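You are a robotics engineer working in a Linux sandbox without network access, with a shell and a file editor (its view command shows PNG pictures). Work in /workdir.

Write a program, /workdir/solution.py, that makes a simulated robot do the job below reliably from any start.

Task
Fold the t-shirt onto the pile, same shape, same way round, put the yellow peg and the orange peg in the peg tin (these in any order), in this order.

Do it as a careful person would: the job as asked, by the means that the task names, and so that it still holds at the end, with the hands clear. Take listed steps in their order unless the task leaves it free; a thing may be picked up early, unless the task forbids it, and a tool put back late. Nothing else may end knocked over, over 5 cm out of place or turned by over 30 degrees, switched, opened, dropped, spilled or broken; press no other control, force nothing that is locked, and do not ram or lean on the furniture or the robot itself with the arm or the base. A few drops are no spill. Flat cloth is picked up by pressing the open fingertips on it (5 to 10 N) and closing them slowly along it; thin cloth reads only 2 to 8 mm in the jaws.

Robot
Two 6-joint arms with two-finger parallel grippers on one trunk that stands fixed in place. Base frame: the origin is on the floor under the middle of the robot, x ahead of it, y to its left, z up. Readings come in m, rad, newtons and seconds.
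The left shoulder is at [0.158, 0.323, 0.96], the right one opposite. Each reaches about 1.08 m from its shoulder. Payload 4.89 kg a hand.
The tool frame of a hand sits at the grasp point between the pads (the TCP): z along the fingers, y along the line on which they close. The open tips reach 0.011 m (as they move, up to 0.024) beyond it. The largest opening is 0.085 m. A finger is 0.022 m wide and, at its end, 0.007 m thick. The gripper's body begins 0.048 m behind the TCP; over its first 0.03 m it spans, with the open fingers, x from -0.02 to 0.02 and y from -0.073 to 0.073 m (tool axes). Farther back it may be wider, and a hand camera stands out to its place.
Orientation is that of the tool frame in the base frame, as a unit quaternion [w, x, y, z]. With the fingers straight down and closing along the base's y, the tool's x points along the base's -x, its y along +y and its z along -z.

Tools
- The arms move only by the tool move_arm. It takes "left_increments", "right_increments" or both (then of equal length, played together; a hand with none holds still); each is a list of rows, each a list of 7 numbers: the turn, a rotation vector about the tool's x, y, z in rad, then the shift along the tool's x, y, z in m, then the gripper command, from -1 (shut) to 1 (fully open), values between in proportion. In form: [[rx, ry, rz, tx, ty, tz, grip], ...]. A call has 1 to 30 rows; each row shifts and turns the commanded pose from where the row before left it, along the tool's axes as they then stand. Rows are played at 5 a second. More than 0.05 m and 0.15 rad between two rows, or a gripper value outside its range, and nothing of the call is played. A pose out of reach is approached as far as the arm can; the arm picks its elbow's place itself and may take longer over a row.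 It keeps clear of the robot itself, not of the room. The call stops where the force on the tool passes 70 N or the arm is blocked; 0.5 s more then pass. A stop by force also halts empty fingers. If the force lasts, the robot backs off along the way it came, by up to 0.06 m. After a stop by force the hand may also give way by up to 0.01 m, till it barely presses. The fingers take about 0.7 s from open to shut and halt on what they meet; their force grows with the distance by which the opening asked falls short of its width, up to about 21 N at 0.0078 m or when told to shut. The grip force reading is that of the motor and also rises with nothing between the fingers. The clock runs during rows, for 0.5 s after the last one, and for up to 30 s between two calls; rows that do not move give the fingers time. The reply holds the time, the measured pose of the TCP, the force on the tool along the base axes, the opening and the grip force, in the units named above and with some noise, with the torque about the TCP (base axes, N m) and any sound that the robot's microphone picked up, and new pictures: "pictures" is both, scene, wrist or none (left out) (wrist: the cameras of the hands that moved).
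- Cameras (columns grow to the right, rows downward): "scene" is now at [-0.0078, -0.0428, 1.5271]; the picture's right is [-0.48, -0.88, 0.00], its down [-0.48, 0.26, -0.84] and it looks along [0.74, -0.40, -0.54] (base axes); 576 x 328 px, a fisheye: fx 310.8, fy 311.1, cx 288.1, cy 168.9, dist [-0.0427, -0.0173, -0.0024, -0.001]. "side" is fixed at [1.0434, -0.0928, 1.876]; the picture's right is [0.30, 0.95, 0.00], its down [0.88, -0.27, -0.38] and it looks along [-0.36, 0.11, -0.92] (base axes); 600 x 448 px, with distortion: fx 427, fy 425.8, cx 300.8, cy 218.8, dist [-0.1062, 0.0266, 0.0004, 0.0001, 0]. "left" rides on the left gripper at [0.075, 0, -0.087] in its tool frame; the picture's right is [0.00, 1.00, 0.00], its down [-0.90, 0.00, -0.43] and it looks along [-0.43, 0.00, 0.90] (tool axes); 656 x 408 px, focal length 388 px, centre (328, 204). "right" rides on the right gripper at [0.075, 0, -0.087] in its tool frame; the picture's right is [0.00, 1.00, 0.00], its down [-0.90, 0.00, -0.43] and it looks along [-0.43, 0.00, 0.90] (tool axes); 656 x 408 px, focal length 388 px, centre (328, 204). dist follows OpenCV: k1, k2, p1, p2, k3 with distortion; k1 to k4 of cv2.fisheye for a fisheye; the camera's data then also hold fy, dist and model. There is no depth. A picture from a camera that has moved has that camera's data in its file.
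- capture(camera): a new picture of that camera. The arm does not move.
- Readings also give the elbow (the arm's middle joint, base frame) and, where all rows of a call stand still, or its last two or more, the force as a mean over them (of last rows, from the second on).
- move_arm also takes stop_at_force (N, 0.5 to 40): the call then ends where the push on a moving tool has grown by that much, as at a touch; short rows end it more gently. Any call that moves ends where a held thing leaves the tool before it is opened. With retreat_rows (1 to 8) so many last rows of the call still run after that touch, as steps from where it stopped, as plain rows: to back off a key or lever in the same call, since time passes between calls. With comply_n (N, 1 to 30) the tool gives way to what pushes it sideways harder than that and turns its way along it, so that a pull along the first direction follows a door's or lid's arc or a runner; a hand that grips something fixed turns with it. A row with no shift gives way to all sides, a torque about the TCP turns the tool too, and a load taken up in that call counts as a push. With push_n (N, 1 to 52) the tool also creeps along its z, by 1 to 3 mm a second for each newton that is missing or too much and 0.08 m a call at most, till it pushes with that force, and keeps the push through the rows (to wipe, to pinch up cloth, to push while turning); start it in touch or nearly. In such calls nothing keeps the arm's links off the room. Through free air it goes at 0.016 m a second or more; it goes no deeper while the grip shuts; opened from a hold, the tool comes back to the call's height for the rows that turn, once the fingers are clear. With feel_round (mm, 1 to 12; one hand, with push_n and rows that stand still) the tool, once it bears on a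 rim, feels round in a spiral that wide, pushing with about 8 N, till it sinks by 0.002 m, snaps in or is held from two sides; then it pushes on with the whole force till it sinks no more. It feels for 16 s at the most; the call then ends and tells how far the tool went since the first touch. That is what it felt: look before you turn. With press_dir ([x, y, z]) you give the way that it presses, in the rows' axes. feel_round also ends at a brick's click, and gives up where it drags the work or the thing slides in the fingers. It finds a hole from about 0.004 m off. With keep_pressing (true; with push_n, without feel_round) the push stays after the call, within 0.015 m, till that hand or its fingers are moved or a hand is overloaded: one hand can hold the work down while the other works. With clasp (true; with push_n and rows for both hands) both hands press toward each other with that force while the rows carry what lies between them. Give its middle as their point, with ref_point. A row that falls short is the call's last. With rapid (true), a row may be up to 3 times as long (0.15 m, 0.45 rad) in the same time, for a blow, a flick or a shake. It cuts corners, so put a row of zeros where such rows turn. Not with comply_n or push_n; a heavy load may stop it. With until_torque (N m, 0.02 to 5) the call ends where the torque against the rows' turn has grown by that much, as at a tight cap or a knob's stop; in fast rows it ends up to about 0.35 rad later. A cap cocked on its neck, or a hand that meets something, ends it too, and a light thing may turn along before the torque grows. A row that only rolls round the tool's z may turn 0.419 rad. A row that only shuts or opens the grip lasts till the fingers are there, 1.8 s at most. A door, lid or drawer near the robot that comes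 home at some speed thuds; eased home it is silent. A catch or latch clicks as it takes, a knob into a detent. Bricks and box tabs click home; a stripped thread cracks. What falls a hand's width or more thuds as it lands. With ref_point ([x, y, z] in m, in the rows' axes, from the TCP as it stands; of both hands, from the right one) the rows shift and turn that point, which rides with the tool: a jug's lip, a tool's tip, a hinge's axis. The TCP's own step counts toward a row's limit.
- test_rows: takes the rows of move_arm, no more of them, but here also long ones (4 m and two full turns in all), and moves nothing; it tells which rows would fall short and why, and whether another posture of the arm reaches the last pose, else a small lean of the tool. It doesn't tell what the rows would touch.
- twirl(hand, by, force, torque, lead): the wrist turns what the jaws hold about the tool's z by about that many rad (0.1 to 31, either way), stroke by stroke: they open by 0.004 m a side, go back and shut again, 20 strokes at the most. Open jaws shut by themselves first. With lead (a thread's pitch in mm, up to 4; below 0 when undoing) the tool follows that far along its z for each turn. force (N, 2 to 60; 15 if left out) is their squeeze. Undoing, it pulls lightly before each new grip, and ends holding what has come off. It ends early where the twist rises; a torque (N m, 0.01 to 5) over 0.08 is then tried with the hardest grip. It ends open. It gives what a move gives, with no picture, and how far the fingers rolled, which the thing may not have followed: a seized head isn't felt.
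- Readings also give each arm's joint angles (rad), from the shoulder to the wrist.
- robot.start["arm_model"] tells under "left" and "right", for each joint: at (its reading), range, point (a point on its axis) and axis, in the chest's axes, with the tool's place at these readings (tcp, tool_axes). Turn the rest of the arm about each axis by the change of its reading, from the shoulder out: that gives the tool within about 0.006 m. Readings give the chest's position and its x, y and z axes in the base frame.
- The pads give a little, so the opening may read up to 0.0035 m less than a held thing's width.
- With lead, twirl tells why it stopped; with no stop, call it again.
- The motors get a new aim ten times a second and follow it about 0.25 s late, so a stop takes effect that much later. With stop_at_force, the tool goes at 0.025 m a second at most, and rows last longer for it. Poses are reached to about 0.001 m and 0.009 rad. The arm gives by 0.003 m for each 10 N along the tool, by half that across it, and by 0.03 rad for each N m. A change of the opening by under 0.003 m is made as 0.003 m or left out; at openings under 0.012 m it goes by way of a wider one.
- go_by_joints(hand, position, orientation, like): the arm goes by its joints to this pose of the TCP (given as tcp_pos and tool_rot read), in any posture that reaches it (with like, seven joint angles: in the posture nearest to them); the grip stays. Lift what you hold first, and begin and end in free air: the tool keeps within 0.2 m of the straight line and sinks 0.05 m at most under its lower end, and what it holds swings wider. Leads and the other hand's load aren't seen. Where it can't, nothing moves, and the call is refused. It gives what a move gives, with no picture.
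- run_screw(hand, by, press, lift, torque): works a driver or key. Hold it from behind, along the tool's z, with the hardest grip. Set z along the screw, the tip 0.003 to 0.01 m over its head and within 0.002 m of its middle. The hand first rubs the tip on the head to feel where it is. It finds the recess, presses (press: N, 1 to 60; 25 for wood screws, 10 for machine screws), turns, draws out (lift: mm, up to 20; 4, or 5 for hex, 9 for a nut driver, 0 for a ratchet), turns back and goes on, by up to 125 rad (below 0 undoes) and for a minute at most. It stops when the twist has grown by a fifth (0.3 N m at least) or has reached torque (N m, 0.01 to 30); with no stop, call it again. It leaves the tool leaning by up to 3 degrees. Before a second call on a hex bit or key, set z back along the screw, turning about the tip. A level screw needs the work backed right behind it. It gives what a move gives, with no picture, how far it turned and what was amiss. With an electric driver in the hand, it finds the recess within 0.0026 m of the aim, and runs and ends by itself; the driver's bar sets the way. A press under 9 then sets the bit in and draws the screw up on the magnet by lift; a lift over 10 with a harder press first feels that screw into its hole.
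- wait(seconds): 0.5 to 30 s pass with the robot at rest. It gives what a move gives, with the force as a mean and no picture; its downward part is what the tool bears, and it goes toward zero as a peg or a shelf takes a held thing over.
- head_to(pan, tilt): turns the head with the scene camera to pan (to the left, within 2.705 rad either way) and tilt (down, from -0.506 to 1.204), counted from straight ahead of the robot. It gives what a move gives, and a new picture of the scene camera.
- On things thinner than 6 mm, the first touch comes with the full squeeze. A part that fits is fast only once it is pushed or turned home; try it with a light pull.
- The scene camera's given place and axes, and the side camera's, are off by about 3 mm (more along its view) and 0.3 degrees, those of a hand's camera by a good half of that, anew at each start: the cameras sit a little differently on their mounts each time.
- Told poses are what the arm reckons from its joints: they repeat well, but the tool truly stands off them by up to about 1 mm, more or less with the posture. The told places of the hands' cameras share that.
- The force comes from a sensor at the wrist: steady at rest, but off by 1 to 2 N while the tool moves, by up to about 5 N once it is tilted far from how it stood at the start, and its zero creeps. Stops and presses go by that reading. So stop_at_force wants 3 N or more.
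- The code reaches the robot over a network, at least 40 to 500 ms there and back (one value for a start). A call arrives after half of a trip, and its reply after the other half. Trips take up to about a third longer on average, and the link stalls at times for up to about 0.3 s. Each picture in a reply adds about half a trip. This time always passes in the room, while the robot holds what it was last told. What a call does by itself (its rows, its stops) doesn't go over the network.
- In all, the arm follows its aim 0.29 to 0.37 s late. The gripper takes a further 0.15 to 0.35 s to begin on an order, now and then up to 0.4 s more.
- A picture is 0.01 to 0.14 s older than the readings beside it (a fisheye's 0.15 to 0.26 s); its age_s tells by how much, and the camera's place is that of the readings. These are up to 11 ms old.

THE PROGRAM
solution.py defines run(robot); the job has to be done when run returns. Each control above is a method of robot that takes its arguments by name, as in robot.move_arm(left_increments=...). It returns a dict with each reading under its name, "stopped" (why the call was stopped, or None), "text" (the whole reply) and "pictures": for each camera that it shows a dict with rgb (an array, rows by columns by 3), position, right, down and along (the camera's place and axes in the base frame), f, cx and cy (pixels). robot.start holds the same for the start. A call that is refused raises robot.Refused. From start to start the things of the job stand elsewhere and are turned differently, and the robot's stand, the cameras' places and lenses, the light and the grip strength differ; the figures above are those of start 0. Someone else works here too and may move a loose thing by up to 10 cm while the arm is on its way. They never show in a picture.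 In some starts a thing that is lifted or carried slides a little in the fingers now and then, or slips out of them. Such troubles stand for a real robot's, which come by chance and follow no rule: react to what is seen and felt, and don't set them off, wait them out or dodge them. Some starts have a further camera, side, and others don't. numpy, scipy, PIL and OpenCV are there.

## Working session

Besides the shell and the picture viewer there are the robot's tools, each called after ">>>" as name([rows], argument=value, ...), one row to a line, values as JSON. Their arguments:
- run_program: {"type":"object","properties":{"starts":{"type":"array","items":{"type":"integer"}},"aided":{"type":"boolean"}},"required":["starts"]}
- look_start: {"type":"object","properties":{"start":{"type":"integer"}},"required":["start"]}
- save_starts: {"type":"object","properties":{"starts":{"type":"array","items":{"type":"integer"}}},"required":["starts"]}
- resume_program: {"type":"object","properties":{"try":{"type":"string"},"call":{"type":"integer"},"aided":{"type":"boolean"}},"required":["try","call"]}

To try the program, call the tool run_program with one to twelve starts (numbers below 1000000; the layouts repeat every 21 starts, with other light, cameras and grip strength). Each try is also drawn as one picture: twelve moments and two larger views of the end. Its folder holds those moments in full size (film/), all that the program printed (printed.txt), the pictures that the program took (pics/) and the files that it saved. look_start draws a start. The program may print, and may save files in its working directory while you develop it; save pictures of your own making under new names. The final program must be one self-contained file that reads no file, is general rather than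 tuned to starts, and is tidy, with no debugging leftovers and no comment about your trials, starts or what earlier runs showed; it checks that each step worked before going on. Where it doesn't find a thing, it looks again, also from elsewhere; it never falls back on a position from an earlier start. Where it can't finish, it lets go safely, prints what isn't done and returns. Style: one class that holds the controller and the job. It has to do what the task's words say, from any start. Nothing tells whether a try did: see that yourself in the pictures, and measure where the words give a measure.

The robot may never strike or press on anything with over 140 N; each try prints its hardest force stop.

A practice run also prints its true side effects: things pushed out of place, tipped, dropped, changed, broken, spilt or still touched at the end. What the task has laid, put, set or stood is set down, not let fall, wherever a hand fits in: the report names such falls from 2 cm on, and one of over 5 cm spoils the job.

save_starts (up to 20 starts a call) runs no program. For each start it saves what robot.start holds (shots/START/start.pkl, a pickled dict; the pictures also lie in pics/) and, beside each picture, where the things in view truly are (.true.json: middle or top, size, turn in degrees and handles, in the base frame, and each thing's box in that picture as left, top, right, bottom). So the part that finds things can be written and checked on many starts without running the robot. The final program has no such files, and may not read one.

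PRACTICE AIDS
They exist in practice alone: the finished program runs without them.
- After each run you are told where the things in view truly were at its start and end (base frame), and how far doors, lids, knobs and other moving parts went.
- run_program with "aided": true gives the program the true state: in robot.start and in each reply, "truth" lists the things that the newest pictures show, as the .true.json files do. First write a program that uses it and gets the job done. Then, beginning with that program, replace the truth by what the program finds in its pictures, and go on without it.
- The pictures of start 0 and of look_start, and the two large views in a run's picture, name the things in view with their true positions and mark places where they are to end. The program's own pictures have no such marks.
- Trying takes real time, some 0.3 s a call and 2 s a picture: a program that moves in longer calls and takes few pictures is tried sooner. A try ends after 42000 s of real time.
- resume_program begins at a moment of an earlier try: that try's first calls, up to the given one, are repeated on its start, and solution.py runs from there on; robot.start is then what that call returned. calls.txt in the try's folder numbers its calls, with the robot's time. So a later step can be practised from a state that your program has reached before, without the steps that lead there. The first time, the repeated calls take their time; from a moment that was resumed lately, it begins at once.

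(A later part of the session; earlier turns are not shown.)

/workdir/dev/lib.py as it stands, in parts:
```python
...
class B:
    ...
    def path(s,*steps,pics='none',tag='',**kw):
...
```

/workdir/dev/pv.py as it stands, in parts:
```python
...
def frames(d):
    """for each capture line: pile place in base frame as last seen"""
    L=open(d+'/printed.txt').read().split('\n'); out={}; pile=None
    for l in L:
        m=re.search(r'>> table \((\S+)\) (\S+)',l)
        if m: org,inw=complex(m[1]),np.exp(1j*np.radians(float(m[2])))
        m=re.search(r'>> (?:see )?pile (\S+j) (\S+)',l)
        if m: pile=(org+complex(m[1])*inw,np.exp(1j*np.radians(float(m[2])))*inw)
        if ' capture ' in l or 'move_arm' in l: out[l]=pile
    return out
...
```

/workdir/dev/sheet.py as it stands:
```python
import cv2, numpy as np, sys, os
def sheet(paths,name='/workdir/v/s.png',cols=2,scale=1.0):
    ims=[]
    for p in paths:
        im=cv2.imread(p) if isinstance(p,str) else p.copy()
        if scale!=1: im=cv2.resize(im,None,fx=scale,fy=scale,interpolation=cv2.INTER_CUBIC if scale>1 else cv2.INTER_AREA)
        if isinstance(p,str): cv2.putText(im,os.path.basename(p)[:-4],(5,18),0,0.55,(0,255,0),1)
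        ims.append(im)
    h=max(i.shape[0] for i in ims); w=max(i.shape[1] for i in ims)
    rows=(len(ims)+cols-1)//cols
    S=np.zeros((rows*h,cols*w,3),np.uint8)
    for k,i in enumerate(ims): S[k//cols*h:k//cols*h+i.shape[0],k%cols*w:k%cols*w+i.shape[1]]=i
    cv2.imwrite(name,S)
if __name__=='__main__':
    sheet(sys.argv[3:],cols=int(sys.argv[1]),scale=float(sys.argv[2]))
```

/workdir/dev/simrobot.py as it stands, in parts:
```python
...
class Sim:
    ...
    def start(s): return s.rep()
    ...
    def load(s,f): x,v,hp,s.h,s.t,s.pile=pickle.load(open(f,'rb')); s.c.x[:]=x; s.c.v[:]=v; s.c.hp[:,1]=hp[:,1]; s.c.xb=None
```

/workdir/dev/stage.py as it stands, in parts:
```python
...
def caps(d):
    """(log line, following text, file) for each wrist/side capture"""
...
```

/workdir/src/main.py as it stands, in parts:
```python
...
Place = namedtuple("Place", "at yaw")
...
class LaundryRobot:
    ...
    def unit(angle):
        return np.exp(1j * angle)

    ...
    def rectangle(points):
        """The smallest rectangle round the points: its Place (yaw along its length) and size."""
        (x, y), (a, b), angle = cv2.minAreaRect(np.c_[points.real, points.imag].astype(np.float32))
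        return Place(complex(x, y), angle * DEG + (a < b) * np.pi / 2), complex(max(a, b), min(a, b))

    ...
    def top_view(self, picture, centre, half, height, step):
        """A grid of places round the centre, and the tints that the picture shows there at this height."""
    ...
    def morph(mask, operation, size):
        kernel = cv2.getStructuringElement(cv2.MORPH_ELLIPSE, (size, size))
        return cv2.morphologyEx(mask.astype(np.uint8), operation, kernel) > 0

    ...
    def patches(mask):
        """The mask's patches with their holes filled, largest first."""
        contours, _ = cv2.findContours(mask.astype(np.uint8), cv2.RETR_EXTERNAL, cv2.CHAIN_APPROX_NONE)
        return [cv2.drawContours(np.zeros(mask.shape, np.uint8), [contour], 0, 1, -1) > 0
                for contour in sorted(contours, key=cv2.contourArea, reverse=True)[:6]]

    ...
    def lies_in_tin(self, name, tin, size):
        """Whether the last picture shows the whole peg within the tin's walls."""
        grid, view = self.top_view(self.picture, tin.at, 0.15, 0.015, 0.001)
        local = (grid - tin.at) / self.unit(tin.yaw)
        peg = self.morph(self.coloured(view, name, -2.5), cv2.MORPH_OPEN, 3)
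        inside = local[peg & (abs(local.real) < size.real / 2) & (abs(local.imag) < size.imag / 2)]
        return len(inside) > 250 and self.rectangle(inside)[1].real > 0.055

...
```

View /workdir/v/s.png

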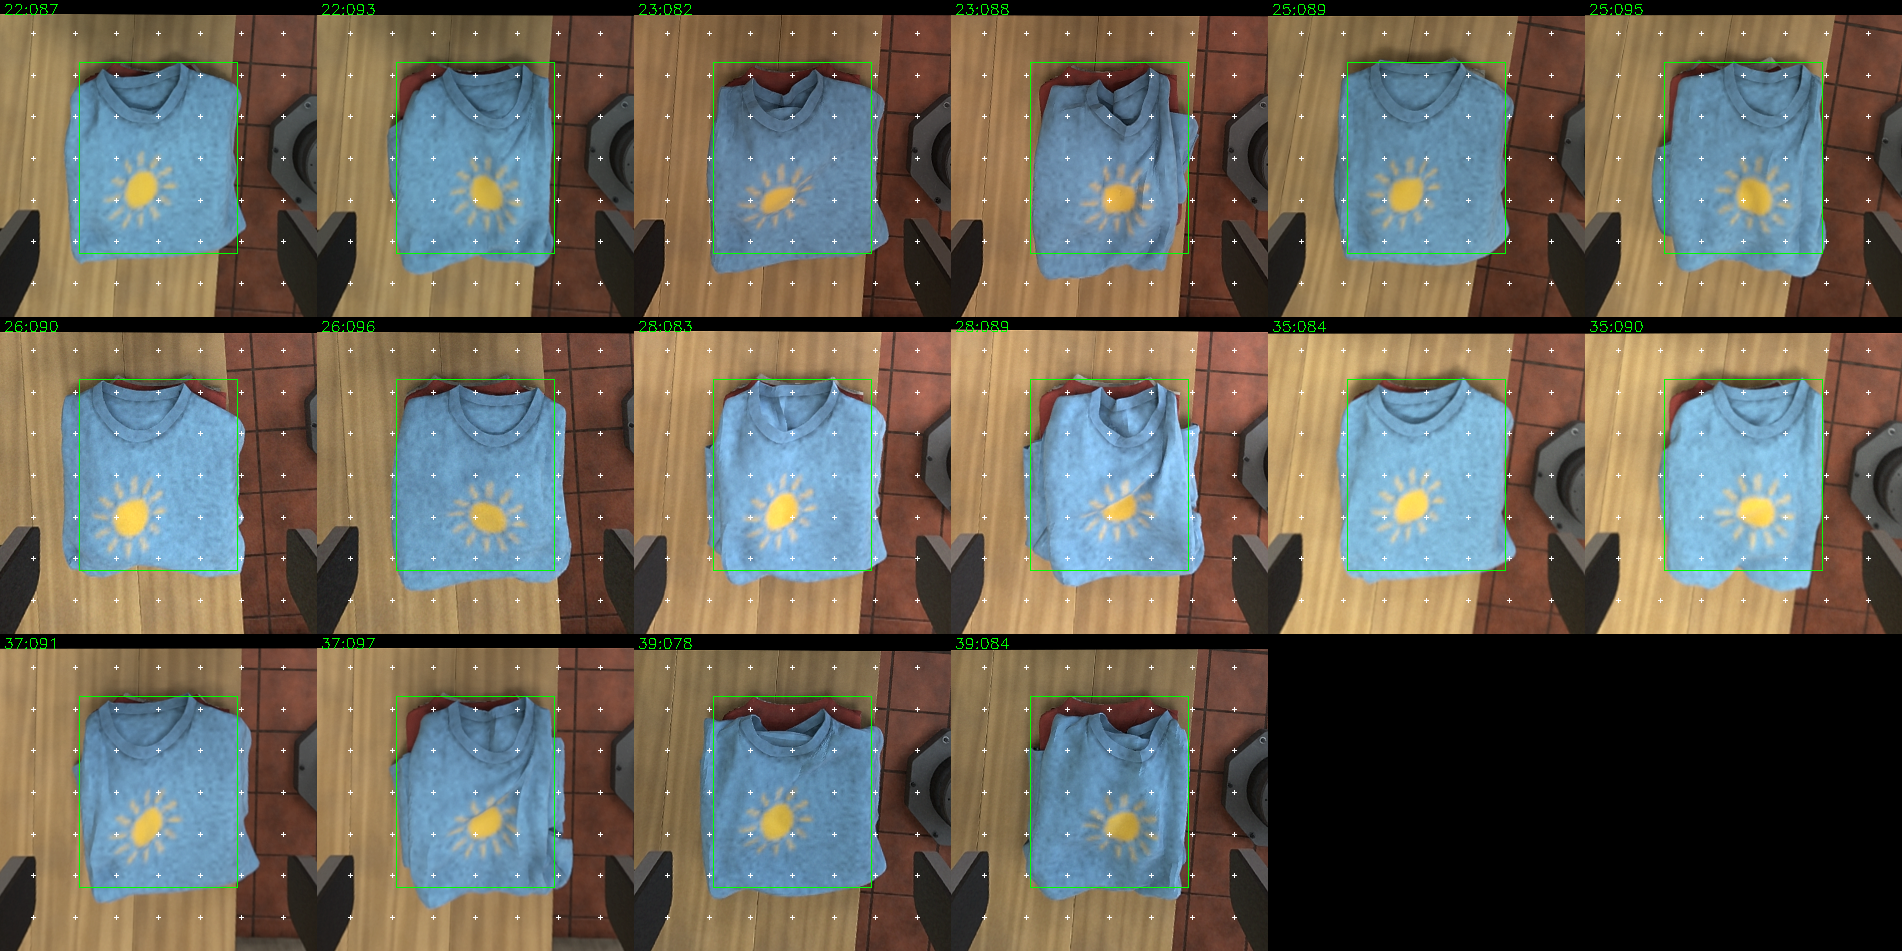

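```bash
cd /workdir; for n in 21 27 34 26; do echo "== $n"; grep -E -A3 "move_arm halve" runs/010_start$n/printed.txt | cut -c1-330; grep -E ">> (table|see pile)" runs/010_start$n/printed.txt | sed -n '1p;$p'; done; for n in 22 23; do echo == $n; tail -n 45 runs/010_start$n/printed.txt | grep -E ">>|Error" | cut -c1-200; done
```

```text
== 21
[60 121.1|1998] move_arm halve_onto_pile<halve_onto_pile<fold_shirt 23  l: -0.026-0.283j z0.306 F[ 0.3  0.  -1. ] o0.0028 r: 0.230-0.262j z0.308 F[ 0.3  0.2 -0.8] o0.0024
[61 123.8|2087] move_arm halve_onto_pile<halve_onto_pile<fold_shirt 9  l: -0.044-0.086j z0.061 F[ 0.2 -0.7  0. ] o0.0028 r: 0.210-0.065j z0.063 F[ 1.  -0.3  0.3] o0.0024
[62 126.1|2163] move_arm let_go<halve_onto_pile<halve_onto_pile 5  l: -0.047-0.064j z0.102 F[0.2 0.  0. ] o0.0348 r: 0.207-0.041j z0.109 F[ 0.8 -0.3  0.4] o0.0356
   ! left hand out of reach, approached as far as the arm can: row 5 (row 5: the arm would meet the other arm; short by 0.037 m and 0.0 rad)
   ! right hand out of reach, approached as far as the arm can: row 5 (row 5: the arm would meet the other arm; short by 0.03 m and 0.035 rad)
[3 3.7|17] >> table (0.7009916633424769-0.005002500594138986j) -0.4088740574029839 [-0.945  0.47 ]
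[56 108.1|1603] >> see pile 0.112-0.188j -84.8 
== 27
[68 155.3|2375] move_arm halve_onto_pile<halve_onto_pile<fold_shirt 23  l: -0.033-0.254j z0.307 F[ 0.6  1.2 -0.9] o0.0032 r: 0.223-0.256j z0.305 F[-0.3 -0.3 -0.1] o0.0032
[69 158.4|2621] move_arm halve_onto_pile<halve_onto_pile<fold_shirt 9  l: -0.032-0.057j z0.062 F[-0.8  0.1 -0.5] o0.0032 r: 0.223-0.060j z0.062 F[ 0.1 -0.9 -0.1] o0.0032
[70 160.6|2790] move_arm let_go<halve_onto_pile<halve_onto_pile 5  l: -0.032-0.052j z0.073 F[-0.7  0.  -1.1] o0.0351 r: 0.224-0.057j z0.069 F[ 0.1 -0.6 -0.2] o0.0351
   ! left hand out of reach, approached as far as the arm can: row 4 (row 4: the arm would meet the other arm; short by 0.03 m and 0.0 rad)
   ! right hand out of reach, approached as far as the arm can: row 4 (row 4: the arm would meet the other arm; short by 0.035 m and 0.052 rad)
[3 4.8|22] >> table (0.7158391920799191-0.0018922032265886863j) -0.15145162147858648 [-0.855  0.565]
[64 141.8|2052] >> see pile 0.111-0.171j -90.0 
== 34
[68 154.8|2373] move_arm halve_onto_pile<halve_onto_pile<fold_shirt 23  l: -0.021-0.214j z0.307 F[ 0.  -0.8  0.5] o0.0045 r: 0.211-0.215j z0.307 F[-0.8  0.2 -0.3] o0.0027
[69 156.3|2479] move_arm halve_onto_pile<halve_onto_pile<fold_shirt 9  l: -0.022-0.174j z0.199 F[ 0.9 -0.7  0.1] o0.0045 r: 0.210-0.178j z0.204 F[-0.5  0.4  0.1] o0.0027
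   ! right hand out of reach, approached as far as the arm can: row 4 (row 4: the arm would meet the other arm; short by 0.005 m and 0.0 rad)
[70 158.3|2626] move_arm let_go<halve_onto_pile<halve_onto_pile 5  l: -0.021-0.154j z0.237 F[ 0.7 -0.9  0.9] o0.0351 r: 0.211-0.175j z0.213 F[-0.3  0.3 -0.3] o0.0348
   ! right hand out of reach, approached as far as the arm can: row 4 (row 4: the arm would meet the other arm; short by 0.032 m and 0.035 rad)
[3 3.8|17] >> table (0.7413478208363409-0.0015328786338040519j) -0.11846983101621385 [-0.795  0.61 ]
[64 137.2|1855] >> see pile 0.108-0.129j -90.0 
== 26
[65 157.2|2168] move_arm halve_onto_pile<halve_onto_pile<fold_shirt 23  l: -0.044-0.268j z0.306 F[0.4 0.6 0.2] o0.0036 r: 0.208-0.285j z0.304 F[0.5 0.7 0.5] o0.0036
[66 161.1|2344] move_arm halve_onto_pile<halve_onto_pile<fold_shirt 9  l: -0.034-0.071j z0.060 F[1.2 0.  1.2] o0.0036 r: 0.220-0.088j z0.060 F[1.5 0.6 0. ] o0.0032
[67 164.7|2624] move_arm let_go<halve_onto_pile<halve_onto_pile 5  l: -0.031-0.031j z0.133 F[ 1.6  1.  -0.4] o0.0357 r: 0.222-0.048j z0.133 F[ 2.2  0.8 -0.2] o0.0353
[67 164.7|2624] >> halved 
[68 164.7|2639] capture snap<halve_onto_pile<fold_shirt side 
[3 5.8|23] >> table (0.6966907038908242-0.0054587493387864075j) -0.4489178579740094 [-0.805  0.605]
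[102 251.3|4738] >> see pile 0.215-0.461j 8.6 
== 22
[126 228.7|3943] >> orange peg 0.351+0.192j -15 
[131 239.8|3998] >> moved orange peg 0.351+0.192j -> 0.112+0.074j True
[133 241.7|4007] >> tin 0.102+0.094j 82 size 0.141+0.093j 
[133 241.7|4007] >> in tin orange peg False 
    t=Try(robot); HALF_WIDTH,REACH_IN=VAR.get(t.key(),VB); print('>> var',t.key(),HALF_WIDTH,REACH_IN); t.do_job()
    p = super().peg_place(name); s.log('>>', name, f'{p.at:.3f} {p.yaw/DEG:.0f}', s.true(name)); return p
    raise RuntimeError(f"the {name} is nowhere to be seen")
RuntimeError: the orange peg is nowhere to be seen
== 23
[107 225.7|4647] >> moved yellow peg 0.300+0.302j -> 0.151+0.074j True
[109 227.8|4653] >> tin 0.169+0.088j 179 size 0.142+0.091j 
[109 227.8|4653] >> in tin yellow peg False 
    t=Try(robot); HALF_WIDTH,REACH_IN=VAR.get(t.key(),VB); print('>> var',t.key(),HALF_WIDTH,REACH_IN); t.do_job()
    p = super().peg_place(name); s.log('>>', name, f'{p.at:.3f} {p.yaw/DEG:.0f}', s.true(name)); return p
    raise RuntimeError(f"the {name} is nowhere to be seen")
RuntimeError: the yellow peg is nowhere to be seen
```

```bash
cd /workdir; python dev/stage.py 010 "inspect<tin_place" -1,-2,-3 6 0.5 22 23 25 26; cat dev/simrobot.py | head -80; python - <<'E'
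import pickle,pprint
s=pickle.load(open('shots/0/start.pkl','rb')); pprint.pprint(s['arm_model'])
E
```

```text
import numpy as np, cv2, pickle, time, sys
sys.path.insert(0,'/workdir/dev')
from cloth import *
from scipy.spatial.transform import Rotation as Rot
HANDS=('left','right'); ZT=0.74
def ext(w): return 0.024-(0.0572-np.sqrt(0.0572**2-(max(w/2-0.005,0))**2))
class Hand:
    def __init__(s,p,R): s.cp,s.cR,s.cw=np.array(p,float),R,0.085; s.p,s.R,s.w=s.cp.copy(),R,0.085; s.p1=s.p.copy(); s.R1=R; s.att=[]; s.mode=None; s.gap=0; s.lift=0; s.cool=0; s.dw=0
class Sim:
    class Refused(Exception): pass
    def __init__(s,edge=0.6,pile=(0.85,-0.45,0),**k):
        s.c=Cloth(**k); s.edge=edge; s.pile=list(pile); s.t=0; R=Rot.from_quat([0,1,0,0]); s.h={'left':Hand((0.55,0.3,1.05),R),'right':Hand((0.55,-0.3,1.05),R)}; s.shots=[]; s.prev=None; s.film=None
    @property
    def start(s): return s.rep()
    def support(s,p):
        d=p[:2]-s.pile[:2]; a=s.pile[2]; l=np.array([d[0]*np.cos(a)+d[1]*np.sin(a),-d[0]*np.sin(a)+d[1]*np.cos(a)])
        return ZT+0.042 if abs(l[0])<0.1145 and abs(l[1])<0.0945 else ZT if p[0]>s.edge else 0
    def under(s,p,top):
        x=s.c.x; T=s.c.T; a,b,c=(x[T[:,k],:2]-p[:2] for k in range(3)); cr=lambda a,b:a[:,0]*b[:,1]-a[:,1]*b[:,0]
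        w=np.c_[cr(b,c),cr(c,a),cr(a,b)]; w/=w.sum(1,keepdims=True)+1e-18; k=np.where(w.min(1)>=0)[0]; z=(x[T[k,:3],2]*w[k]).sum(1); o=np.argsort(z)
        return [(T[k[i],:3],w[k[i]]) for i in o if z[i]<top]
    def grip(s,H):
        R=H.R.as_matrix(); tip=H.p+ext(H.w)*R[:,2]; sup=s.support(tip); hh=s.c.par['h']; x=s.c.x[:,:3]; H.cool-=0.02
        low=tip[2]-0.011*abs(R[2,0])-(H.w/2+0.007)*abs(R[2,1])
        if H.mode is None and H.cool<0 and low<sup+0.035 and H.w>0.02:
            n=max(len(s.under(tip+R[:,1]*g*(H.w/2+0.004),sup+0.07)) for g in(1,-1)); H.lift=max(sup+n*hh+0.003-low,0) if n else 0
            if H.cw<H.w-0.002 and low<sup+0.004+0.0015*n:
                H.mode='closing'; H.att=[]; H.sup=sup; nl=[]
                for g in(1,-1):
                    m=0
                    for dx in(-0.007,0.007):
                        q=tip+R[:,1]*g*(H.w/2+0.0035)+R[:,0]*dx; hits=s.under(q,sup+0.07); m=max(m,len(hits))
                        for i,(t,w) in enumerate(hits): H.att.append([t,w,g,dx,sup+(i+0.5)*hh])
                    nl.append(m)
                l=(x-tip)@R; e=(x[s.c.E[:,0]]+x[s.c.E[:,1]])/2; l=np.r_[l,(e-tip)@R]; ii=np.r_[np.c_[np.arange(s.c.n),np.arange(s.c.n)],s.c.E]
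                d=np.r_[x,e]-tip; fx=np.cross(R[:,1],[0,0,1])
                H.mid=ii[(abs(d@fx)<0.011)&(abs(l[:,1])<H.w/2)&(d[:,2]<0.07)]; H.gap=max(sum(nl),2)*hh*0.9 if len(H.mid) else 0; H.nl=nl
                s.c.skip[:]=0
        elif H.mode!='closing': H.lift*=0.8
        if H.mode=='closing':
            if H.w<=H.gap+0.0005:
                l=(x-tip)@R; k=np.unique(H.mid[H.mid[:,0]==H.mid[:,1]]); k=k[abs(l[k,0])<0.016]
                k=np.union1d(k,[t[np.argmax(w)] for t,w,*_ in H.att if l[t[np.argmax(w)],2]<-0.003]).astype(int)
                H.mode='held' if len(k) else None; H.k=k; H.loc=(x[k]-H.p)@R; H.att=[]; H.w0=H.w
        if H.mode and H.cw>H.gap+0.004 and H.cw>H.w+0.001: H.mode=None; H.gap=0; H.cool=0.8; H.att=[]
    def tick(s):
        """20 ms"""
        c=s.c; rows=[]; B=np.zeros((8,8,4)); hh=c.par['h']; x=c.x[:,:3]; c.skip[:]=0
        def box(k,o,R,hs,mu,r,cap=0.01): B[k,0,:3]=o; B[k,1:4,:3]=R.T; B[k,4,:3]=hs; B[k,7,:3]=mu,cap,r
        box(0,(s.edge+0.5,0,ZT-0.025),np.eye(3),(0.495,1,0.02),c.par['mut'],0.005+hh/2)
        box(1,(*s.pile[:2],ZT+0.011),Rot.from_rotvec([0,0,s.pile[2]]).as_matrix(),(0.1085,0.0885,0.025),0.7,0.006+hh/2)
        for j,H in enumerate(s.h.values()):
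            p0,R0,w0=H.p.copy(),H.R,H.w
            H.p1+=(H.cp-H.p1)*0.18; H.p+=(H.p1-H.p)*0.18; H.R1=H.R1*Rot.from_rotvec((H.R1.inv()*H.cR).as_rotvec()*0.18); H.R=H.R*Rot.from_rotvec((H.R.inv()*H.R1).as_rotvec()*0.18)
            H.w=max(H.w+np.clip((H.cw-H.w)*0.1,-0.0024,0.0024),H.gap)
            s.grip(H); R=H.R.as_matrix(); Ro=R0.as_matrix(); tip=H.p+ext(H.w)*R[:,2]; tip0=p0+ext(w0)*Ro[:,2]
            up=np.array([0,0,H.lift])
            for g in(0,1): box(2+3*j+g,tip0+up+Ro[:,1]*(1-2*g)*(w0/2+0.005)-Ro[:,2]*0.032,Ro,(0.009,0.001,0.028),0.6,0.005,0.0001)
            box(4+3*j,p0+up-Ro[:,2]*0.13,Ro,(0.025,0.04,0.07),0.4,0.01,0.0001)
            if H.mode is None and (H.cool>-0.5 or tip[2]>tip0[2]+1e-4): B[2+3*j:4+3*j,0,2]+=5
            for k in range(2+3*j,5+3*j): B[k,5,:3]=(tip-tip0)/0.02; B[k,6,:3]=(H.R*R0.inv()).as_rotvec()/0.02; B[k,5,:3]+=np.cross(B[k,6,:3],B[k,0,:3]-tip0)
            if H.mode: c.skip[np.linalg.norm(x-tip+R[:,2]*0.008,axis=1)<(0.022+H.w/2)]=1
            if H.mode=='closing':
                for t,w,g,dx,z in H.att:
                    a,b=[q+M[:,1]*g*(ww/2+0.0035)+M[:,0]*dx for q,M,ww in((tip0,Ro,w0),(tip,R,H.w))]; a[2]=b[2]=z+max(tip[2]-H.sup-0.008,0)
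                    cur=w@x[t]; a=cur+np.clip(a-cur,-0.002,0.002); b=a+np.clip(b-a,-0.003,0.003)
                    rows.append(((*t,0),w,a,(b-a)/0.02,(0,0,0)))
                for a,b in H.mid:
                    y=((x[a]+x[b])/2-tip)@R[:,1]; g=1 if y>0 else -1
                    rows.append(((a,b,b,1),(0.5,0.5,0) if a!=b else (1,0,0),tip0+Ro[:,1]*g*w0/2,(tip-tip0+R[:,1]*g*(H.w-w0)/2)/0.02,-g*R[:,1]))
                k=np.unique(H.mid); c.v[k,2]+=0.3*(x[k,2]<H.sup+0.012)
            if H.mode=='held':
                a=p0+H.loc@Ro.T; b=H.p+H.loc@R.T
                for i,k in enumerate(H.k): rows.append(((k,k,k,0),(1,0,0),a[i],(b[i]-a[i])/0.02,(0,0,0)))
        ai=np.array([r[0] for r in rows],np.int32).reshape(-1,4); av=al((max(len(rows),1),4,4))
        if rows: av[:,:,:3]=[r[1:] for r in rows]
        Bf=al((64,4)); Bf[:]=B.reshape(64,4); s.t+=0.02
        if not rows and np.abs(c.v).max()<0.004 and all(np.linalg.norm(x-H.p,axis=1).min()>0.07 for H in s.h.values()) and c.k>20: return
        for _ in range(10): c.step(Bf,ai,av); Bf[::8]+=Bf[5::8]*0.002
    def run(s,T):
{'left': {'at': [-0.78749, -0.25063, 0.0, 2.13314, 1.88251, 1.57115, -0.79046],
          'axis': [[0.0, 0.0, -1.0],
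                   [-0.7086, 0.7056, 0.0],
                   [0.0, 0.0, 0.0],
                   [-0.7086, 0.7056, 0.0],
                   [0.7086, -0.7056, 0.0],
                   [0.7056, 0.7086, -0.0001],
                   [0.0003, -0.0002, 1.0]],
          'point': [[0.06, 0.42, 0.0],
                    [0.1578, 0.3226, 0.0],
                    [0.1578, 0.3226, 0.0],
                    [-0.0094, 0.3404, 0.4117],
                    [0.2539, 0.6048, 0.2915],
                    [0.3439, 0.5151, 0.2915],
                    [0.4144, 0.586, 0.1915]],
          'range': [[-2.96706, 2.96706],
                    [-1.65806, 1.95477],
                    [0.0, 0.0],
                    [0.03491, 2.86234],
                    [-1.15192, 4.76475],
                    [-2.96706, 2.96706],
                    [-3.05433, 3.05433]],
          'slides': [False, False, False, False, False, False, False],
          'tcp': [0.4144, 0.586, 0.0494],
          'tool_axes': [[-1.0, 0.003, 0.0003],
                        [0.003, 1.0, 0.0002],
                        [-0.0003, 0.0002, -1.0]]},
 'right': {'at': [0.02793, 0.02356, 0.0, 1.7743, 1.79751, 1.5708, 0.02827],
           'axis': [[0.0, 0.0, 1.0],
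                    [-0.028, 0.9996, 0.0],
                    [0.0, 0.0, 0.0],
                    [-0.028, 0.9996, 0.0],
                    [0.028, -0.9996, 0.0],
                    [-0.9996, -0.028, 0.0003],
                    [-0.0003, 0.0001, -1.0]],
           'point': [[0.06, -0.42, 0.0],
                     [0.0561, -0.2821, 0.0],
                     [0.0561, -0.2821, 0.0],
                     [0.0698, -0.4127, 0.4249],
                     [0.4516, -0.402, 0.3367],
                     [0.4481, -0.2751, 0.3367],
                     [0.548, -0.2723, 0.2366]],
           'range': [[-2.96706, 2.96706],
                     [-1.65806, 1.95477],
                     [0.0, 0.0],
                     [0.03491, 2.86234],
                     [-1.15192, 4.76475],
                     [-2.96706, 2.96706],
                     [-3.05433, 3.05433]],
           'slides': [False, False, False, False, False, False, False],
           'tcp': [0.548, -0.2723, 0.0946],
           'tool_axes': [[-1.0, 0.0003, 0.0003],
                         [0.0003, 1.0, 0.0001],
                         [-0.0003, 0.0001, -1.0]]}}Traceback (most recent call last):
  File "/workdir/dev/stage.py", line 25, in <module>
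    sheet(ims,cols=int(cols))
    ~~~~~^^^^^^^^^^^^^^^^^^^^
  File "/workdir/dev/sheet.py", line 9, in sheet
    h=max(i.shape[0] for i in ims); w=max(i.shape[1] for i in ims)
ValueError: max() iterable argument is empty
```

View /workdir/v/s.png

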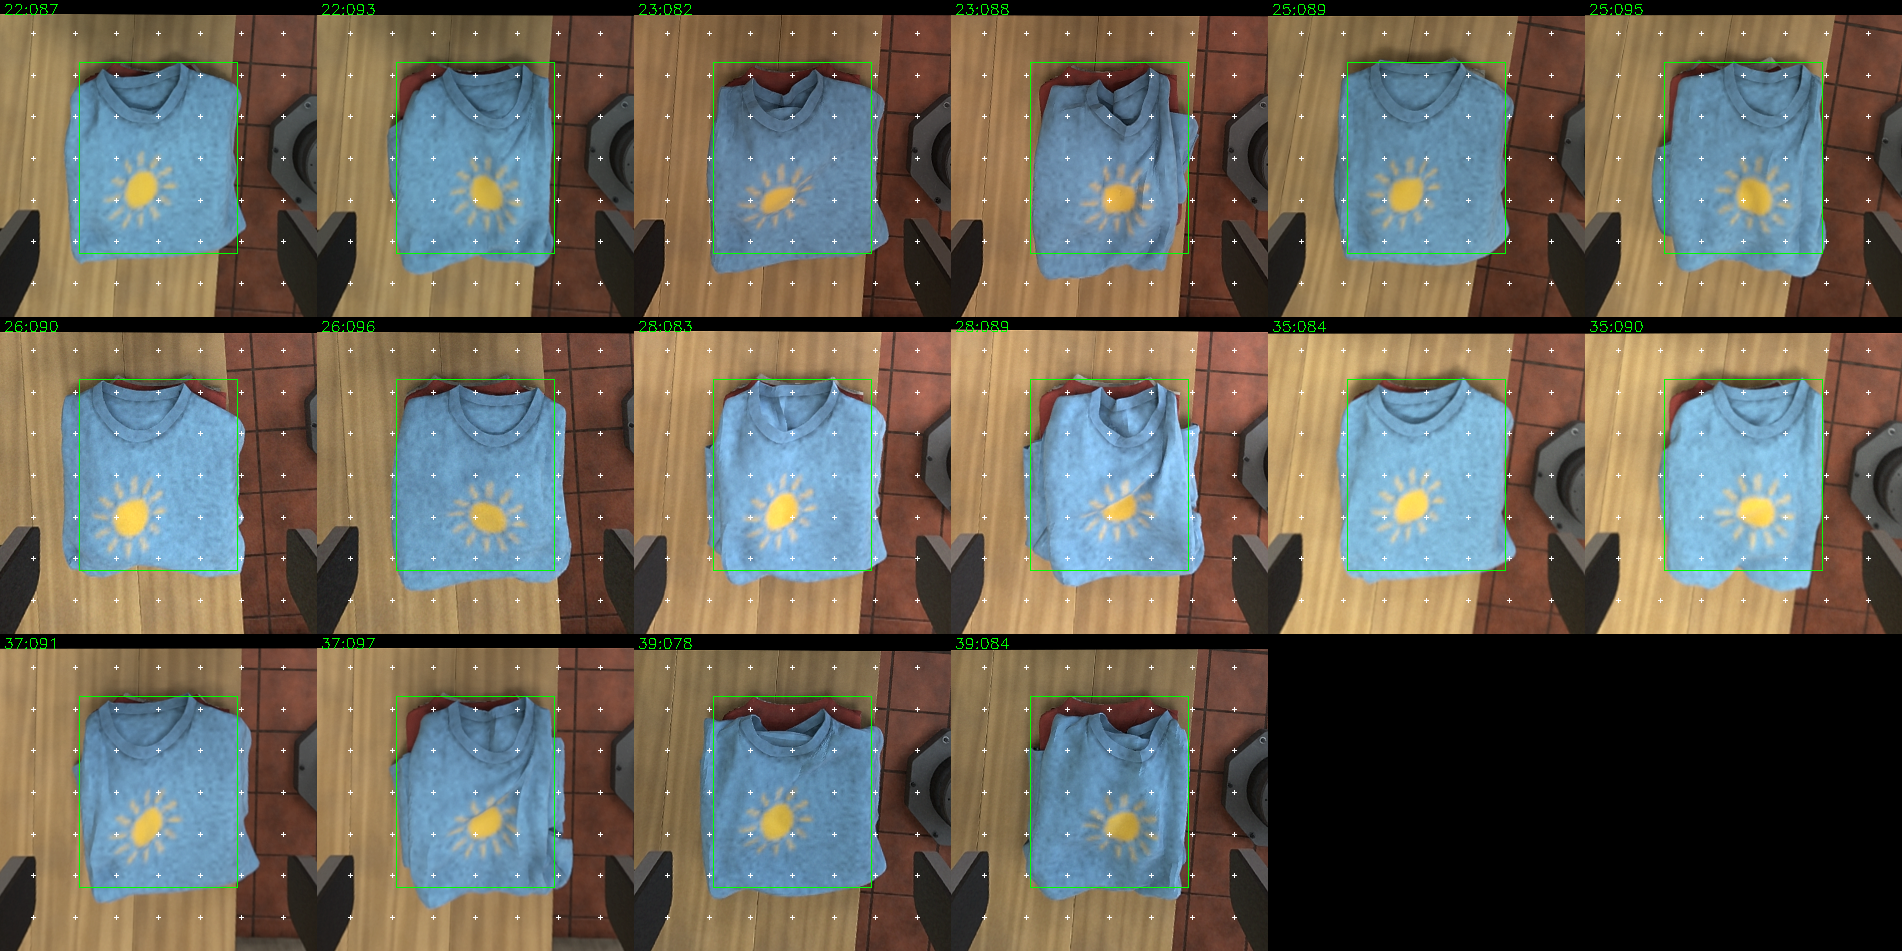

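```bash
cd /workdir; cat dev/world.py; cat dev/w2.py; cat dev/many.sh
```

```text
import sys,json,glob,pickle; sys.path[:0]=['/workdir/src','/workdir/dev']
from simrobot import *; from sheet import sheet
import main as M
EDGE={**dict.fromkeys((1,2,10,12,14,18,19,20),.6),**dict.fromkeys((7,8,11,16),.65),**dict.fromkeys((0,3,4,5,6,15,17),.7),13:.75}
PILEY={0:-.62,1:-.56,2:-.59,3:-.43,4:-.47,5:-.48,6:-.55,7:-.55,8:-.56,10:-.46,11:-.48,12:-.46,13:-.48,14:-.42,15:-.58,16:-.6,17:-.4,18:-.5,19:-.6,20:-.61}
u=lambda a:np.exp(1j*a); CO=np.array([1+1j,-1+1j,-1-1j,1-1j]); box=lambda c,a,l,w:c+(CO.real*l+1j*CO.imag*w)/2*u(a)
WOOD=np.array([150,120,80.]); col=lambda a,b,l=0:WOOD*np.exp(np.array([a,0,b])+l)
class World(Sim):
    def __init__(s,n,pa=0,cloth=True,**k):
        s.d=pickle.load(open(f'/workdir/shots/{n}/start.pkl','rb')); e=EDGE[n]; super().__init__(edge=e,pile=(e+0.22,PILEY[n],np.radians(pa)),**k)
        T={}
        for f in glob.glob(f'/workdir/shots/{n}/pics/*.true.json'):
            for t in json.load(open(f))['things']: T[t['name']]=t
        g=lambda k:[complex(*T[k].get('centre',T[k].get('top'))[:2]),np.radians(T[k].get('yaw',0))]
        s.o={'tin':g('peg tin'),'yellow':g('yellow peg'),'orange':g('orange peg')}; s.heap=g('sky blue t-shirt')[0]; s.ends=(s.heap.imag-0.61,s.heap.imag+0.79); s.held={}; s.cloth=False; s.pan=0; s.pics=[]; s.tc=0; s.c.flat((3,3),0,1)
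    @property
    def start(s): return {**s.d,**s.rep()}
    def tick(s):
        if s.cloth:
            near=min(np.linalg.norm(s.c.x[:,:3]-H.p,axis=1).min() for H in s.h.values())<0.07 or np.abs(s.c.v).max()>0.01; s.tc+=0.02*near
            super().tick()
        else:
            s.t+=0.02
            for H in s.h.values(): H.p=H.p+(H.cp-H.p)*0.2; H.p1=H.p.copy(); H.R=H.R1=H.cR; H.w+=np.clip(H.cw-H.w,-.003,.003)
        for h,H in s.h.items():
            R=H.R.as_matrix(); tip=H.p+ext(H.w)*R[:,2]; z=tip[2]-ZT; c=complex(*tip[:2]); y=complex(*R[:2,1]); ya=np.angle(y)
            if h in s.held:
                k,dp,da=s.held[h]; s.o[k]=[c+dp*u(ya),ya+da]
                if H.cw>0.02: del s.held[h]
            elif H.cw<H.w+1e-4 and H.cw<0.016 and H.w<0.02 and z<0.03:
                for k,(p,a) in s.o.items():
                    l=(c-p)/u(a)
                    if (abs(max(abs(l.real)-.07,abs(l.imag)-.045))<.012) if k=='tin' else abs(l.real)<.03 and abs(l.imag)<.018: s.held[h]=(k,(p-c)/u(ya),a-ya if k=='tin' else np.pi/2)
            if z<0.02 and H.w>0.05:
                for _ in range(30):
                    pc=complex(*s.pile[:2]); moved=0
                    for g in(1,-1):
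                        f=c+g*y*(H.w/2+0.0035); l=(f-pc)/u(s.pile[2]); dx,dy=0.1255-abs(l.real),0.1055-abs(l.imag)
                        if min(dx,dy)>1e-4:
                            n=-np.sign(l.real) if dx<dy else -1j*np.sign(l.imag); d=min(dx,dy)*n
                            key=(h,g); an=getattr(s,'an',{}); s.an=an; an.setdefault(key,l); tg=((l-an[key])/n).imag; tg=np.clip(tg,-0.5*abs(d),0.5*abs(d)); d=(d+1j*n*tg)*0.3
                            m=(np.conj(l)*d).imag/0.1**2; q=d*u(s.pile[2]); s.pile[0]+=q.real; s.pile[1]+=q.imag; s.pile[2]+=m; moved=1
                            if s.cloth and s.c.x[:,2].min()>ZT+0.02:
                                x=s.c.x[:,0]+1j*s.c.x[:,1]; x=(x-pc)*u(m)+pc+q; s.c.x[:,0]=x.real; s.c.x[:,1]=x.imag
                            pc=complex(*s.pile[:2])
                    if not moved: break
                s.an={(h,g):(c+g*y*(H.w/2+0.0035)-pc)/u(s.pile[2]) for g in(1,-1)}
    def rep(s):
        r=super().rep()
        for h in s.held: r[h+'_opening']=0.0029 if s.held[h][0]=='tin' else 0.0156
        return r
    def move_arm(s,**k):
        for h in HANDS:
            for r in k.get(h+'_increments',[]):
                f=3 if k.get('rapid') else 1; assert np.linalg.norm(r[:3])<=0.15*f and np.linalg.norm(r[3:6])<=0.05*f,r
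        r=super().move_arm(**k)
        if k.get('stop_at_force'):
            for h in HANDS:
                H=s.h[h]; tip=H.p+ext(H.w)*H.R.as_matrix()[:,2]; d=s.support(tip)-tip[2]
                if h+'_increments' in k and d>0:
                    for p in(H.p,H.p1,H.cp): p[2]+=d
                    r=s.rep(); r['stopped']='force'
        return r
    def head_to(s,pan,tilt): s.pan,s.tilt=pan,tilt; s.t+=1; return s.capture('scene')
    def capture(s,camera):
        if camera=='scene':
            c=dict(s.d['pictures']['scene']); p,t=s.pan,s.tilt; c['along']=np.array([np.cos(p)*np.cos(t),np.sin(p)*np.cos(t),-np.sin(t)]); c['right']=np.array([np.sin(p),-np.cos(p),0]); c['down']=np.cross(c['along'],c['right']); W,Hh=576,328
        else:
            H=s.h[camera]; R=H.R.as_matrix(); c=dict(position=H.p+R@[0.075,0,-0.087],right=R[:,1],down=R@[-0.903,0,-0.43],along=R@[-0.43,0,0.903],f=388,cx=328,cy=204); W,Hh=656,408
        from cam import ray
        d=ray(c,np.dstack(np.meshgrid(np.arange(W),np.arange(Hh)))).reshape(Hh,W,3); P=c['position']+d*((ZT-c['position'][2])/np.minimum(d[...,2:],-1e-3))
        on=(P[...,0]>s.edge-(0.016 if camera=='scene' else 0))&(P[...,0]<s.edge+0.75)&(P[...,1]>s.ends[0])&(P[...,1]<s.ends[1]); im=np.where(on[...,None],WOOD,col(0.4,0.15,-0.8)).astype(np.uint8)
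        pj=lambda p:np.stack(M.LaundryRobot.project(c,p),-1)
        def prism(q,z0,z1,cl):
            p=np.array([[v.real,v.imag,ZT+z] for v in q for z in(z0,z1)])
            if ((p-c['position'])@c['along']).min()>0.03: cv2.fillConvexPoly(im,cv2.convexHull((pj(p)*16).astype(np.int32)),cl.tolist(),cv2.LINE_AA,4)
        pc=complex(*s.pile[:2]); prism(box(pc,s.pile[2],.229,.189),0,.021,col(-.22,.38)); prism(box(pc,s.pile[2],.229,.189),.021,.042,col(.45,.28,-.5)); prism(box(pc+.108*u(s.pile[2]),s.pile[2],.015,.08),.042,.042,WOOD)
        prism(box(*s.o['tin'],.14,.09),.02,.04,col(-.62,0,-.2)); prism(box(*s.o['yellow'],.074,.017),0,.016,col(0,-.6)); prism(box(*s.o['orange'],.074,.017),0,.016,col(.35,-.35,-.3))
        if s.heap is not None: prism(s.heap+np.array([0.14j,-0.09+0.05j,-0.07-0.08j,0.08-0.11j,0.08+0.06j]),0,0.01,col(-.55,.57))
        if s.cloth:
            ci,m,z,ids=s.c.draw(lambda x:np.c_[pj(x),(x-c['position'])@c['along']],W,Hh,c['along']); sh=ci.max(2,keepdims=True)/235.*0.5+0.55
            sun=(ci[...,2]>1.5*ci[...,0].astype(float))&(ci[...,1]>1.5*ci[...,0].astype(float)); im=np.where(m[...,None],np.where(sun[...,None],col(0,-.5),col(-.55,.57))*sh,im).clip(0,255).astype(np.uint8)
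        c['rgb']=im; c.pop('tints',None); r=s.rep(); r['pictures']={camera:c}; s.pics.append(im[...,::-1]); return r
import sys; sys.path[:0]=['/workdir/dev','/workdir']
from world import *; import solution as S
kw=eval('dict('+sys.argv[2]+')'); MAT={k:kw.pop(k) for k in list(kw) if k in('ell','mu','mut','h','drag','fric','quad','seam','ks','kc','L')}; O=kw.get
r=World(O('n',3),O('pa',0),**MAT); DEG=S.DEG
cap=r.capture
def capture(camera):
    if camera=='side': r.shot('',size=0.5); raise r.Refused
    return cap(camera)
r.capture=capture
class T(S.Try):
    def move(s,*steps,**o):
        for st in steps:
            for h in HANDS:
                if h in st:
                    p=st[h]; sp=s.spare_reach(h,p); q=p.yaw-s.heading(h,p.at)
                    if sp<0.004 or abs(q)>2.95 or abs(p.lean)>55*DEG: print(f'  ? {h} at {p.at:.2f} z{p.height:.2f} spare {sp:.3f} q6 {q/DEG:.0f} lean {abs(p.lean)/DEG:.0f}')
        return super().move(*steps,**o)
    def true(s,n): return ''
    def key(s): return O('n',3)
    def pinch(s,G,*a,**k):
        if r.heap is not None:
            r.heap=None; r.cloth=True; s.e=r.edge; r.edge=0; r.c.flat((s.e-0.05,s.shirt_line),np.pi,1); r.run(0.2)
            pt=lambda u,v:s.to_table(r.c.x[r.c.find(u,v)]); G={'left':S.Pose(pt(-0.075,0.03),0,-70*DEG,0j,0.04),'right':S.Pose(pt(0.19,0.1),0,70*DEG,0j,0.04)}
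            super().pinch(G); mv=s.move
            def m2(*st,**o): del s.move; x=mv(*st); r.edge=s.e; return x
            s.move=m2
        else: super().pinch(G,*a,**k)
try: T(r).do_job()
finally:
    r.shot('end',size=0.4); cv2.imwrite(f'/workdir/v/{sys.argv[1]}.png',np.hstack(r.shots))
#!/bin/bash
# many.sh script "args1" "args2" ... -> v/s.png
export OMP_NUM_THREADS=1 OPENBLAS_NUM_THREADS=1; cd /workdir; sc=$1; shift; rm -f v/m[0-9]*.png; i=0
for a in "$@"; do printf 'm%02d\0%s\0' $i "$a"; i=$((i+1)); done | xargs -0 -n2 -P2 sh -c "timeout 560 python3 dev/$sc \"\$0\" \"\$1\" > v/\$0.txt 2>&1 || tail -4 v/\$0.txt"
python3 dev/sheet.py ${COLS:-1} ${SC:-1} v/m[0-9]*.png
```

```bash
cd /workdir; python - <<'E'
import sys,re; sys.path.insert(0,'dev')
from stage import *
ims=[]
for n,k in((22,2),(23,2),(25,1),(26,1),(28,1),(39,1)):
    c=[x for x in caps(f'/workdir/runs/010_start{n}') if '>> tin' in x[1]]
    for x in c[-k:]: im=cv2.imread(x[2])[60:330,170:490]; cv2.putText(im,f'{n} '+x[2][-14:],(3,14),0,0.5,(0,255,0),1); ims.append(im); print(x[2])
sheet(ims,cols=4)
E
```

```text
/workdir/runs/010_start22/pics/142_left.png
/workdir/runs/010_start22/pics/152_left.png
/workdir/runs/010_start23/pics/114_left.png
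/workdir/runs/010_start23/pics/124_left.png
/workdir/runs/010_start25/pics/144_left.png
/workdir/runs/010_start26/pics/154_left.png
/workdir/runs/010_start28/pics/147_left.png
/workdir/runs/010_start39/pics/138_left.png
```

View /workdir/v/s.png

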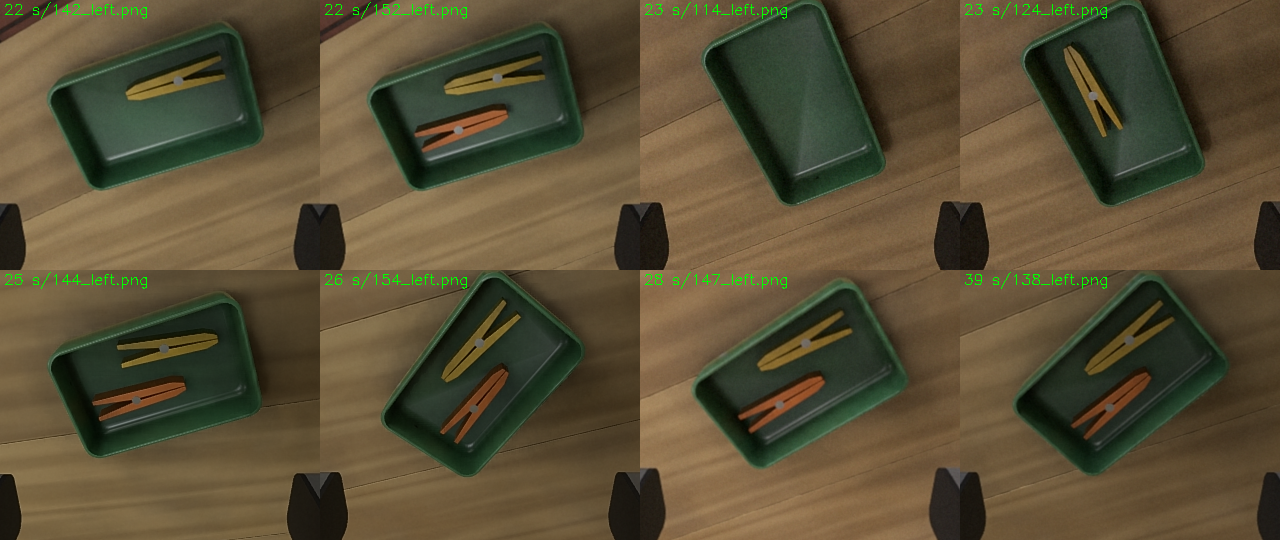

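```bash
cd /workdir; cat dev/vtest2.py | head -20; cat > dev/t5.py <<'E'
import sys,re,glob; sys.path[:0]=['/workdir/dev','/workdir/src']
from stage import *; from cam import load; import main as M, numpy as np, pickle
class R: start=pickle.load(open('/workdir/shots/0/start.pkl','rb'))
for d in sorted(glob.glob('/workdir/runs/0[01]*')):
    try: txt=open(d+'/printed.txt').read()
    except: continue
    m=re.search(r'>> table \((\S+)\) (\S+)',txt)
    if not m or 'in tin' not in txt: continue
    L=M.LaundryRobot(R); L.origin,L.inward=complex(m[1]),np.exp(1j*np.radians(float(m[2])))
    out=[]
    for l,nx,f in caps(d):
        m=re.search(r'>> tin (\S+j) (\S+) size (\S+j)',nx)
        if not m: continue
        tin=M.Place(complex(m[1]),np.radians(float(m[2]))); size=complex(m[3]); L.picture={k:(np.array(v) if isinstance(v,list) else v) for k,v in load(f).items()}
        grid,view=L.top_view(L.picture,tin.at,0.15,0.015,0.001); loc=(grid-tin.at)/L.unit(tin.yaw); ins=(abs(loc.real)<size.real/2-.008)&(abs(loc.imag)<size.imag/2-.008)
        warm=L.morph((view[...,0]>-0.2)&(view[...,1]<0.15)&(view[...,2]>-1.3)&ins,cv2.MORPH_OPEN,3)
        s=[]
        for p in L.patches(L.morph(warm,cv2.MORPH_CLOSE,5)):
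            p=p&warm
            if p.sum()>120: s.append(f'{p.sum()} r{np.median(view[p,0]):.2f} b{np.median(view[p,1]):.2f} l{L.rectangle(grid[p])[1].real:.3f}')
        if s: print(d[-11:],f[-12:-4],[int(L.lies_in_tin(n,tin,size)) for n in M.PEGS],s)
E
python dev/t5.py
```

```text
import sys,json,glob,pickle,time; sys.path[:0]=['/workdir/src','/workdir/dev']
from main import *; from PIL import Image
def pic(f):
    c=json.load(open(f[:-4]+'.json')); c={k:np.array(v) if isinstance(v,list) else v for k,v in c.items()}; c['rgb']=np.array(Image.open(f).convert('RGB')); return c
def robot(n):
    class R: start=pickle.load(open(f'/workdir/shots/{n if n<40 else n%21}/start.pkl','rb'))
    return LaundryRobot(R)
if __name__=='__main__':
  for s,f in [(s,None) for s in range(40)]+[(n,f'runs/008_start{n}/pics/004_scene.png') for n in (0,3,8,9,13,14,17,19)]:
    L=robot(s); p=pic(f) if f else L.robot.start['pictures']['scene']
    ok=L.find_table(p); o=f'{s:2d} {ok} edge {abs(L.origin):.3f} ang {np.angle(L.inward)/DEG:5.1f} ends {L.table_ends[0]:.2f} {L.table_ends[1]:.2f} |'
    T={}
    for g in glob.glob(f'/workdir/shots/{s}/pics/*.true.json'):
        for t in json.load(open(g))['things']: T[t['name']]=t
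    for n,k in (('shirt','sky'),('pile','red'),('tin','tin'),('yellow peg','yellow'),('orange peg','orange')):
        at=L.rough_place(p,n); t=[v for q,v in T.items() if k in q]
        o+=f' {n[:3]} '+('  ---' if at is None else f"{abs(at-L.to_table(t[0].get('centre',t[0].get('top'))))*1000:5.0f}" if t else f'{at.imag:5.2f}')
    print(o)
/008_start0 049_left [0, 0] ['591 r-0.05 b0.03 l0.125']
/008_start0 084_left [0, 0] ['575 r-0.05 b0.02 l0.125']
/008_start0 106_left [1, 0] ['1144 r-0.01 b-0.48 l0.077']
/008_start0 108_left [1, 0] ['1140 r-0.01 b-0.49 l0.076']
/008_start0 120_left [1, 1] ['1475 r0.28 b-0.17 l0.078', '1134 r-0.01 b-0.45 l0.077']
008_start13 124_left [1, 0] ['1210 r-0.01 b-0.54 l0.076']
008_start13 126_left [1, 0] ['1225 r-0.01 b-0.52 l0.076']
008_start13 137_left [1, 0] ['1202 r-0.01 b-0.53 l0.076']
008_start13 147_left [1, 1] ['1463 r0.31 b-0.23 l0.077', '1182 r-0.01 b-0.52 l0.076']
008_start14 084_left [1, 0] ['1051 r-0.01 b-0.54 l0.075']
008_start14 087_left [1, 0] ['1053 r-0.02 b-0.54 l0.075']
008_start14 097_left [1, 1] ['1326 r0.29 b-0.18 l0.076', '1035 r-0.02 b-0.52 l0.076']
008_start17 083_left [1, 0] ['1204 r-0.02 b-0.51 l0.075']
008_start17 085_left [1, 0] ['1203 r-0.02 b-0.52 l0.075']
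008_start17 096_left [1, 1] ['1421 r0.31 b-0.25 l0.076', '1190 r-0.02 b-0.50 l0.075']
008_start19 107_left [1, 0] ['1075 r-0.03 b-0.40 l0.076']
/008_start3 090_left [1, 0] ['1088 r-0.01 b-0.49 l0.076']
/008_start3 092_left [1, 0] ['1098 r-0.02 b-0.47 l0.076']
/008_start3 103_left [1, 1] ['1434 r0.29 b-0.21 l0.077', '1104 r-0.02 b-0.47 l0.077']
/008_start8 110_left [1, 0] ['1121 r-0.02 b-0.36 l0.076']
/008_start8 112_left [1, 0] ['1141 r-0.02 b-0.37 l0.076']
/008_start8 123_left [0, 1] ['1338 r0.29 b-0.17 l0.078', '1120 r-0.03 b-0.34 l0.076']
/009_start0 040_left [0, 0] ['606 r-0.04 b0.02 l0.124']
/009_start0 097_left [0, 0] ['774 r-0.03 b0.02 l0.124']
/009_start0 118_left [1, 0] ['1147 r-0.01 b-0.48 l0.076']
/009_start0 121_left [1, 0] ['1139 r-0.01 b-0.48 l0.076']
/009_start0 131_left [1, 1] ['1494 r0.29 b-0.19 l0.078', '1129 r-0.01 b-0.47 l0.076']
010_start22 130_left [1, 0] ['1026 r-0.02 b-0.40 l0.076']
010_start22 132_left [1, 0] ['1030 r-0.02 b-0.39 l0.076']
010_start22 142_left [1, 0] ['1027 r-0.02 b-0.39 l0.076']
010_start22 152_left [1, 1] ['1382 r0.27 b-0.14 l0.078', '1025 r-0.02 b-0.36 l0.076']
010_start23 124_left [0, 0] ['1059 r-0.03 b-0.35 l0.075']
010_start25 132_left [1, 0] ['1089 r-0.01 b-0.49 l0.076']
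010_start25 134_left [1, 0] ['1081 r-0.01 b-0.50 l0.075']
010_start25 144_left [1, 1] ['1468 r0.30 b-0.24 l0.077', '1054 r-0.02 b-0.46 l0.075']
010_start26 141_left [1, 0] ['1044 r-0.02 b-0.45 l0.075']
010_start26 144_left [1, 0] ['1047 r-0.02 b-0.45 l0.075']
010_start26 154_left [1, 1] ['1327 r0.31 b-0.25 l0.076', '1043 r-0.03 b-0.41 l0.075']
010_start28 135_left [1, 0] ['1172 r-0.01 b-0.43 l0.076']
010_start28 137_left [1, 0] ['1167 r-0.01 b-0.44 l0.076']
010_start28 147_left [1, 1] ['1415 r0.29 b-0.20 l0.077', '1150 r-0.02 b-0.41 l0.076']
010_start35 133_left [1, 0] ['1002 r-0.02 b-0.53 l0.076']
010_start35 135_left [1, 0] ['1010 r-0.02 b-0.52 l0.076']
010_start35 145_left [1, 1] ['1263 r0.29 b-0.19 l0.076', '1002 r-0.02 b-0.50 l0.076']
010_start37 142_left [1, 0] ['1105 r-0.02 b-0.48 l0.075']
010_start37 144_left [1, 0] ['1099 r-0.02 b-0.48 l0.075']
010_start37 155_left [1, 1] ['1402 r0.30 b-0.17 l0.077', '1114 r-0.02 b-0.48 l0.075']
010_start39 125_left [1, 0] ['1131 r-0.01 b-0.43 l0.076']
010_start39 127_left [1, 0] ['1134 r-0.01 b-0.44 l0.077']
010_start39 138_left [1, 1] ['1431 r0.31 b-0.24 l0.079', '1123 r-0.01 b-0.42 l0.076']
```

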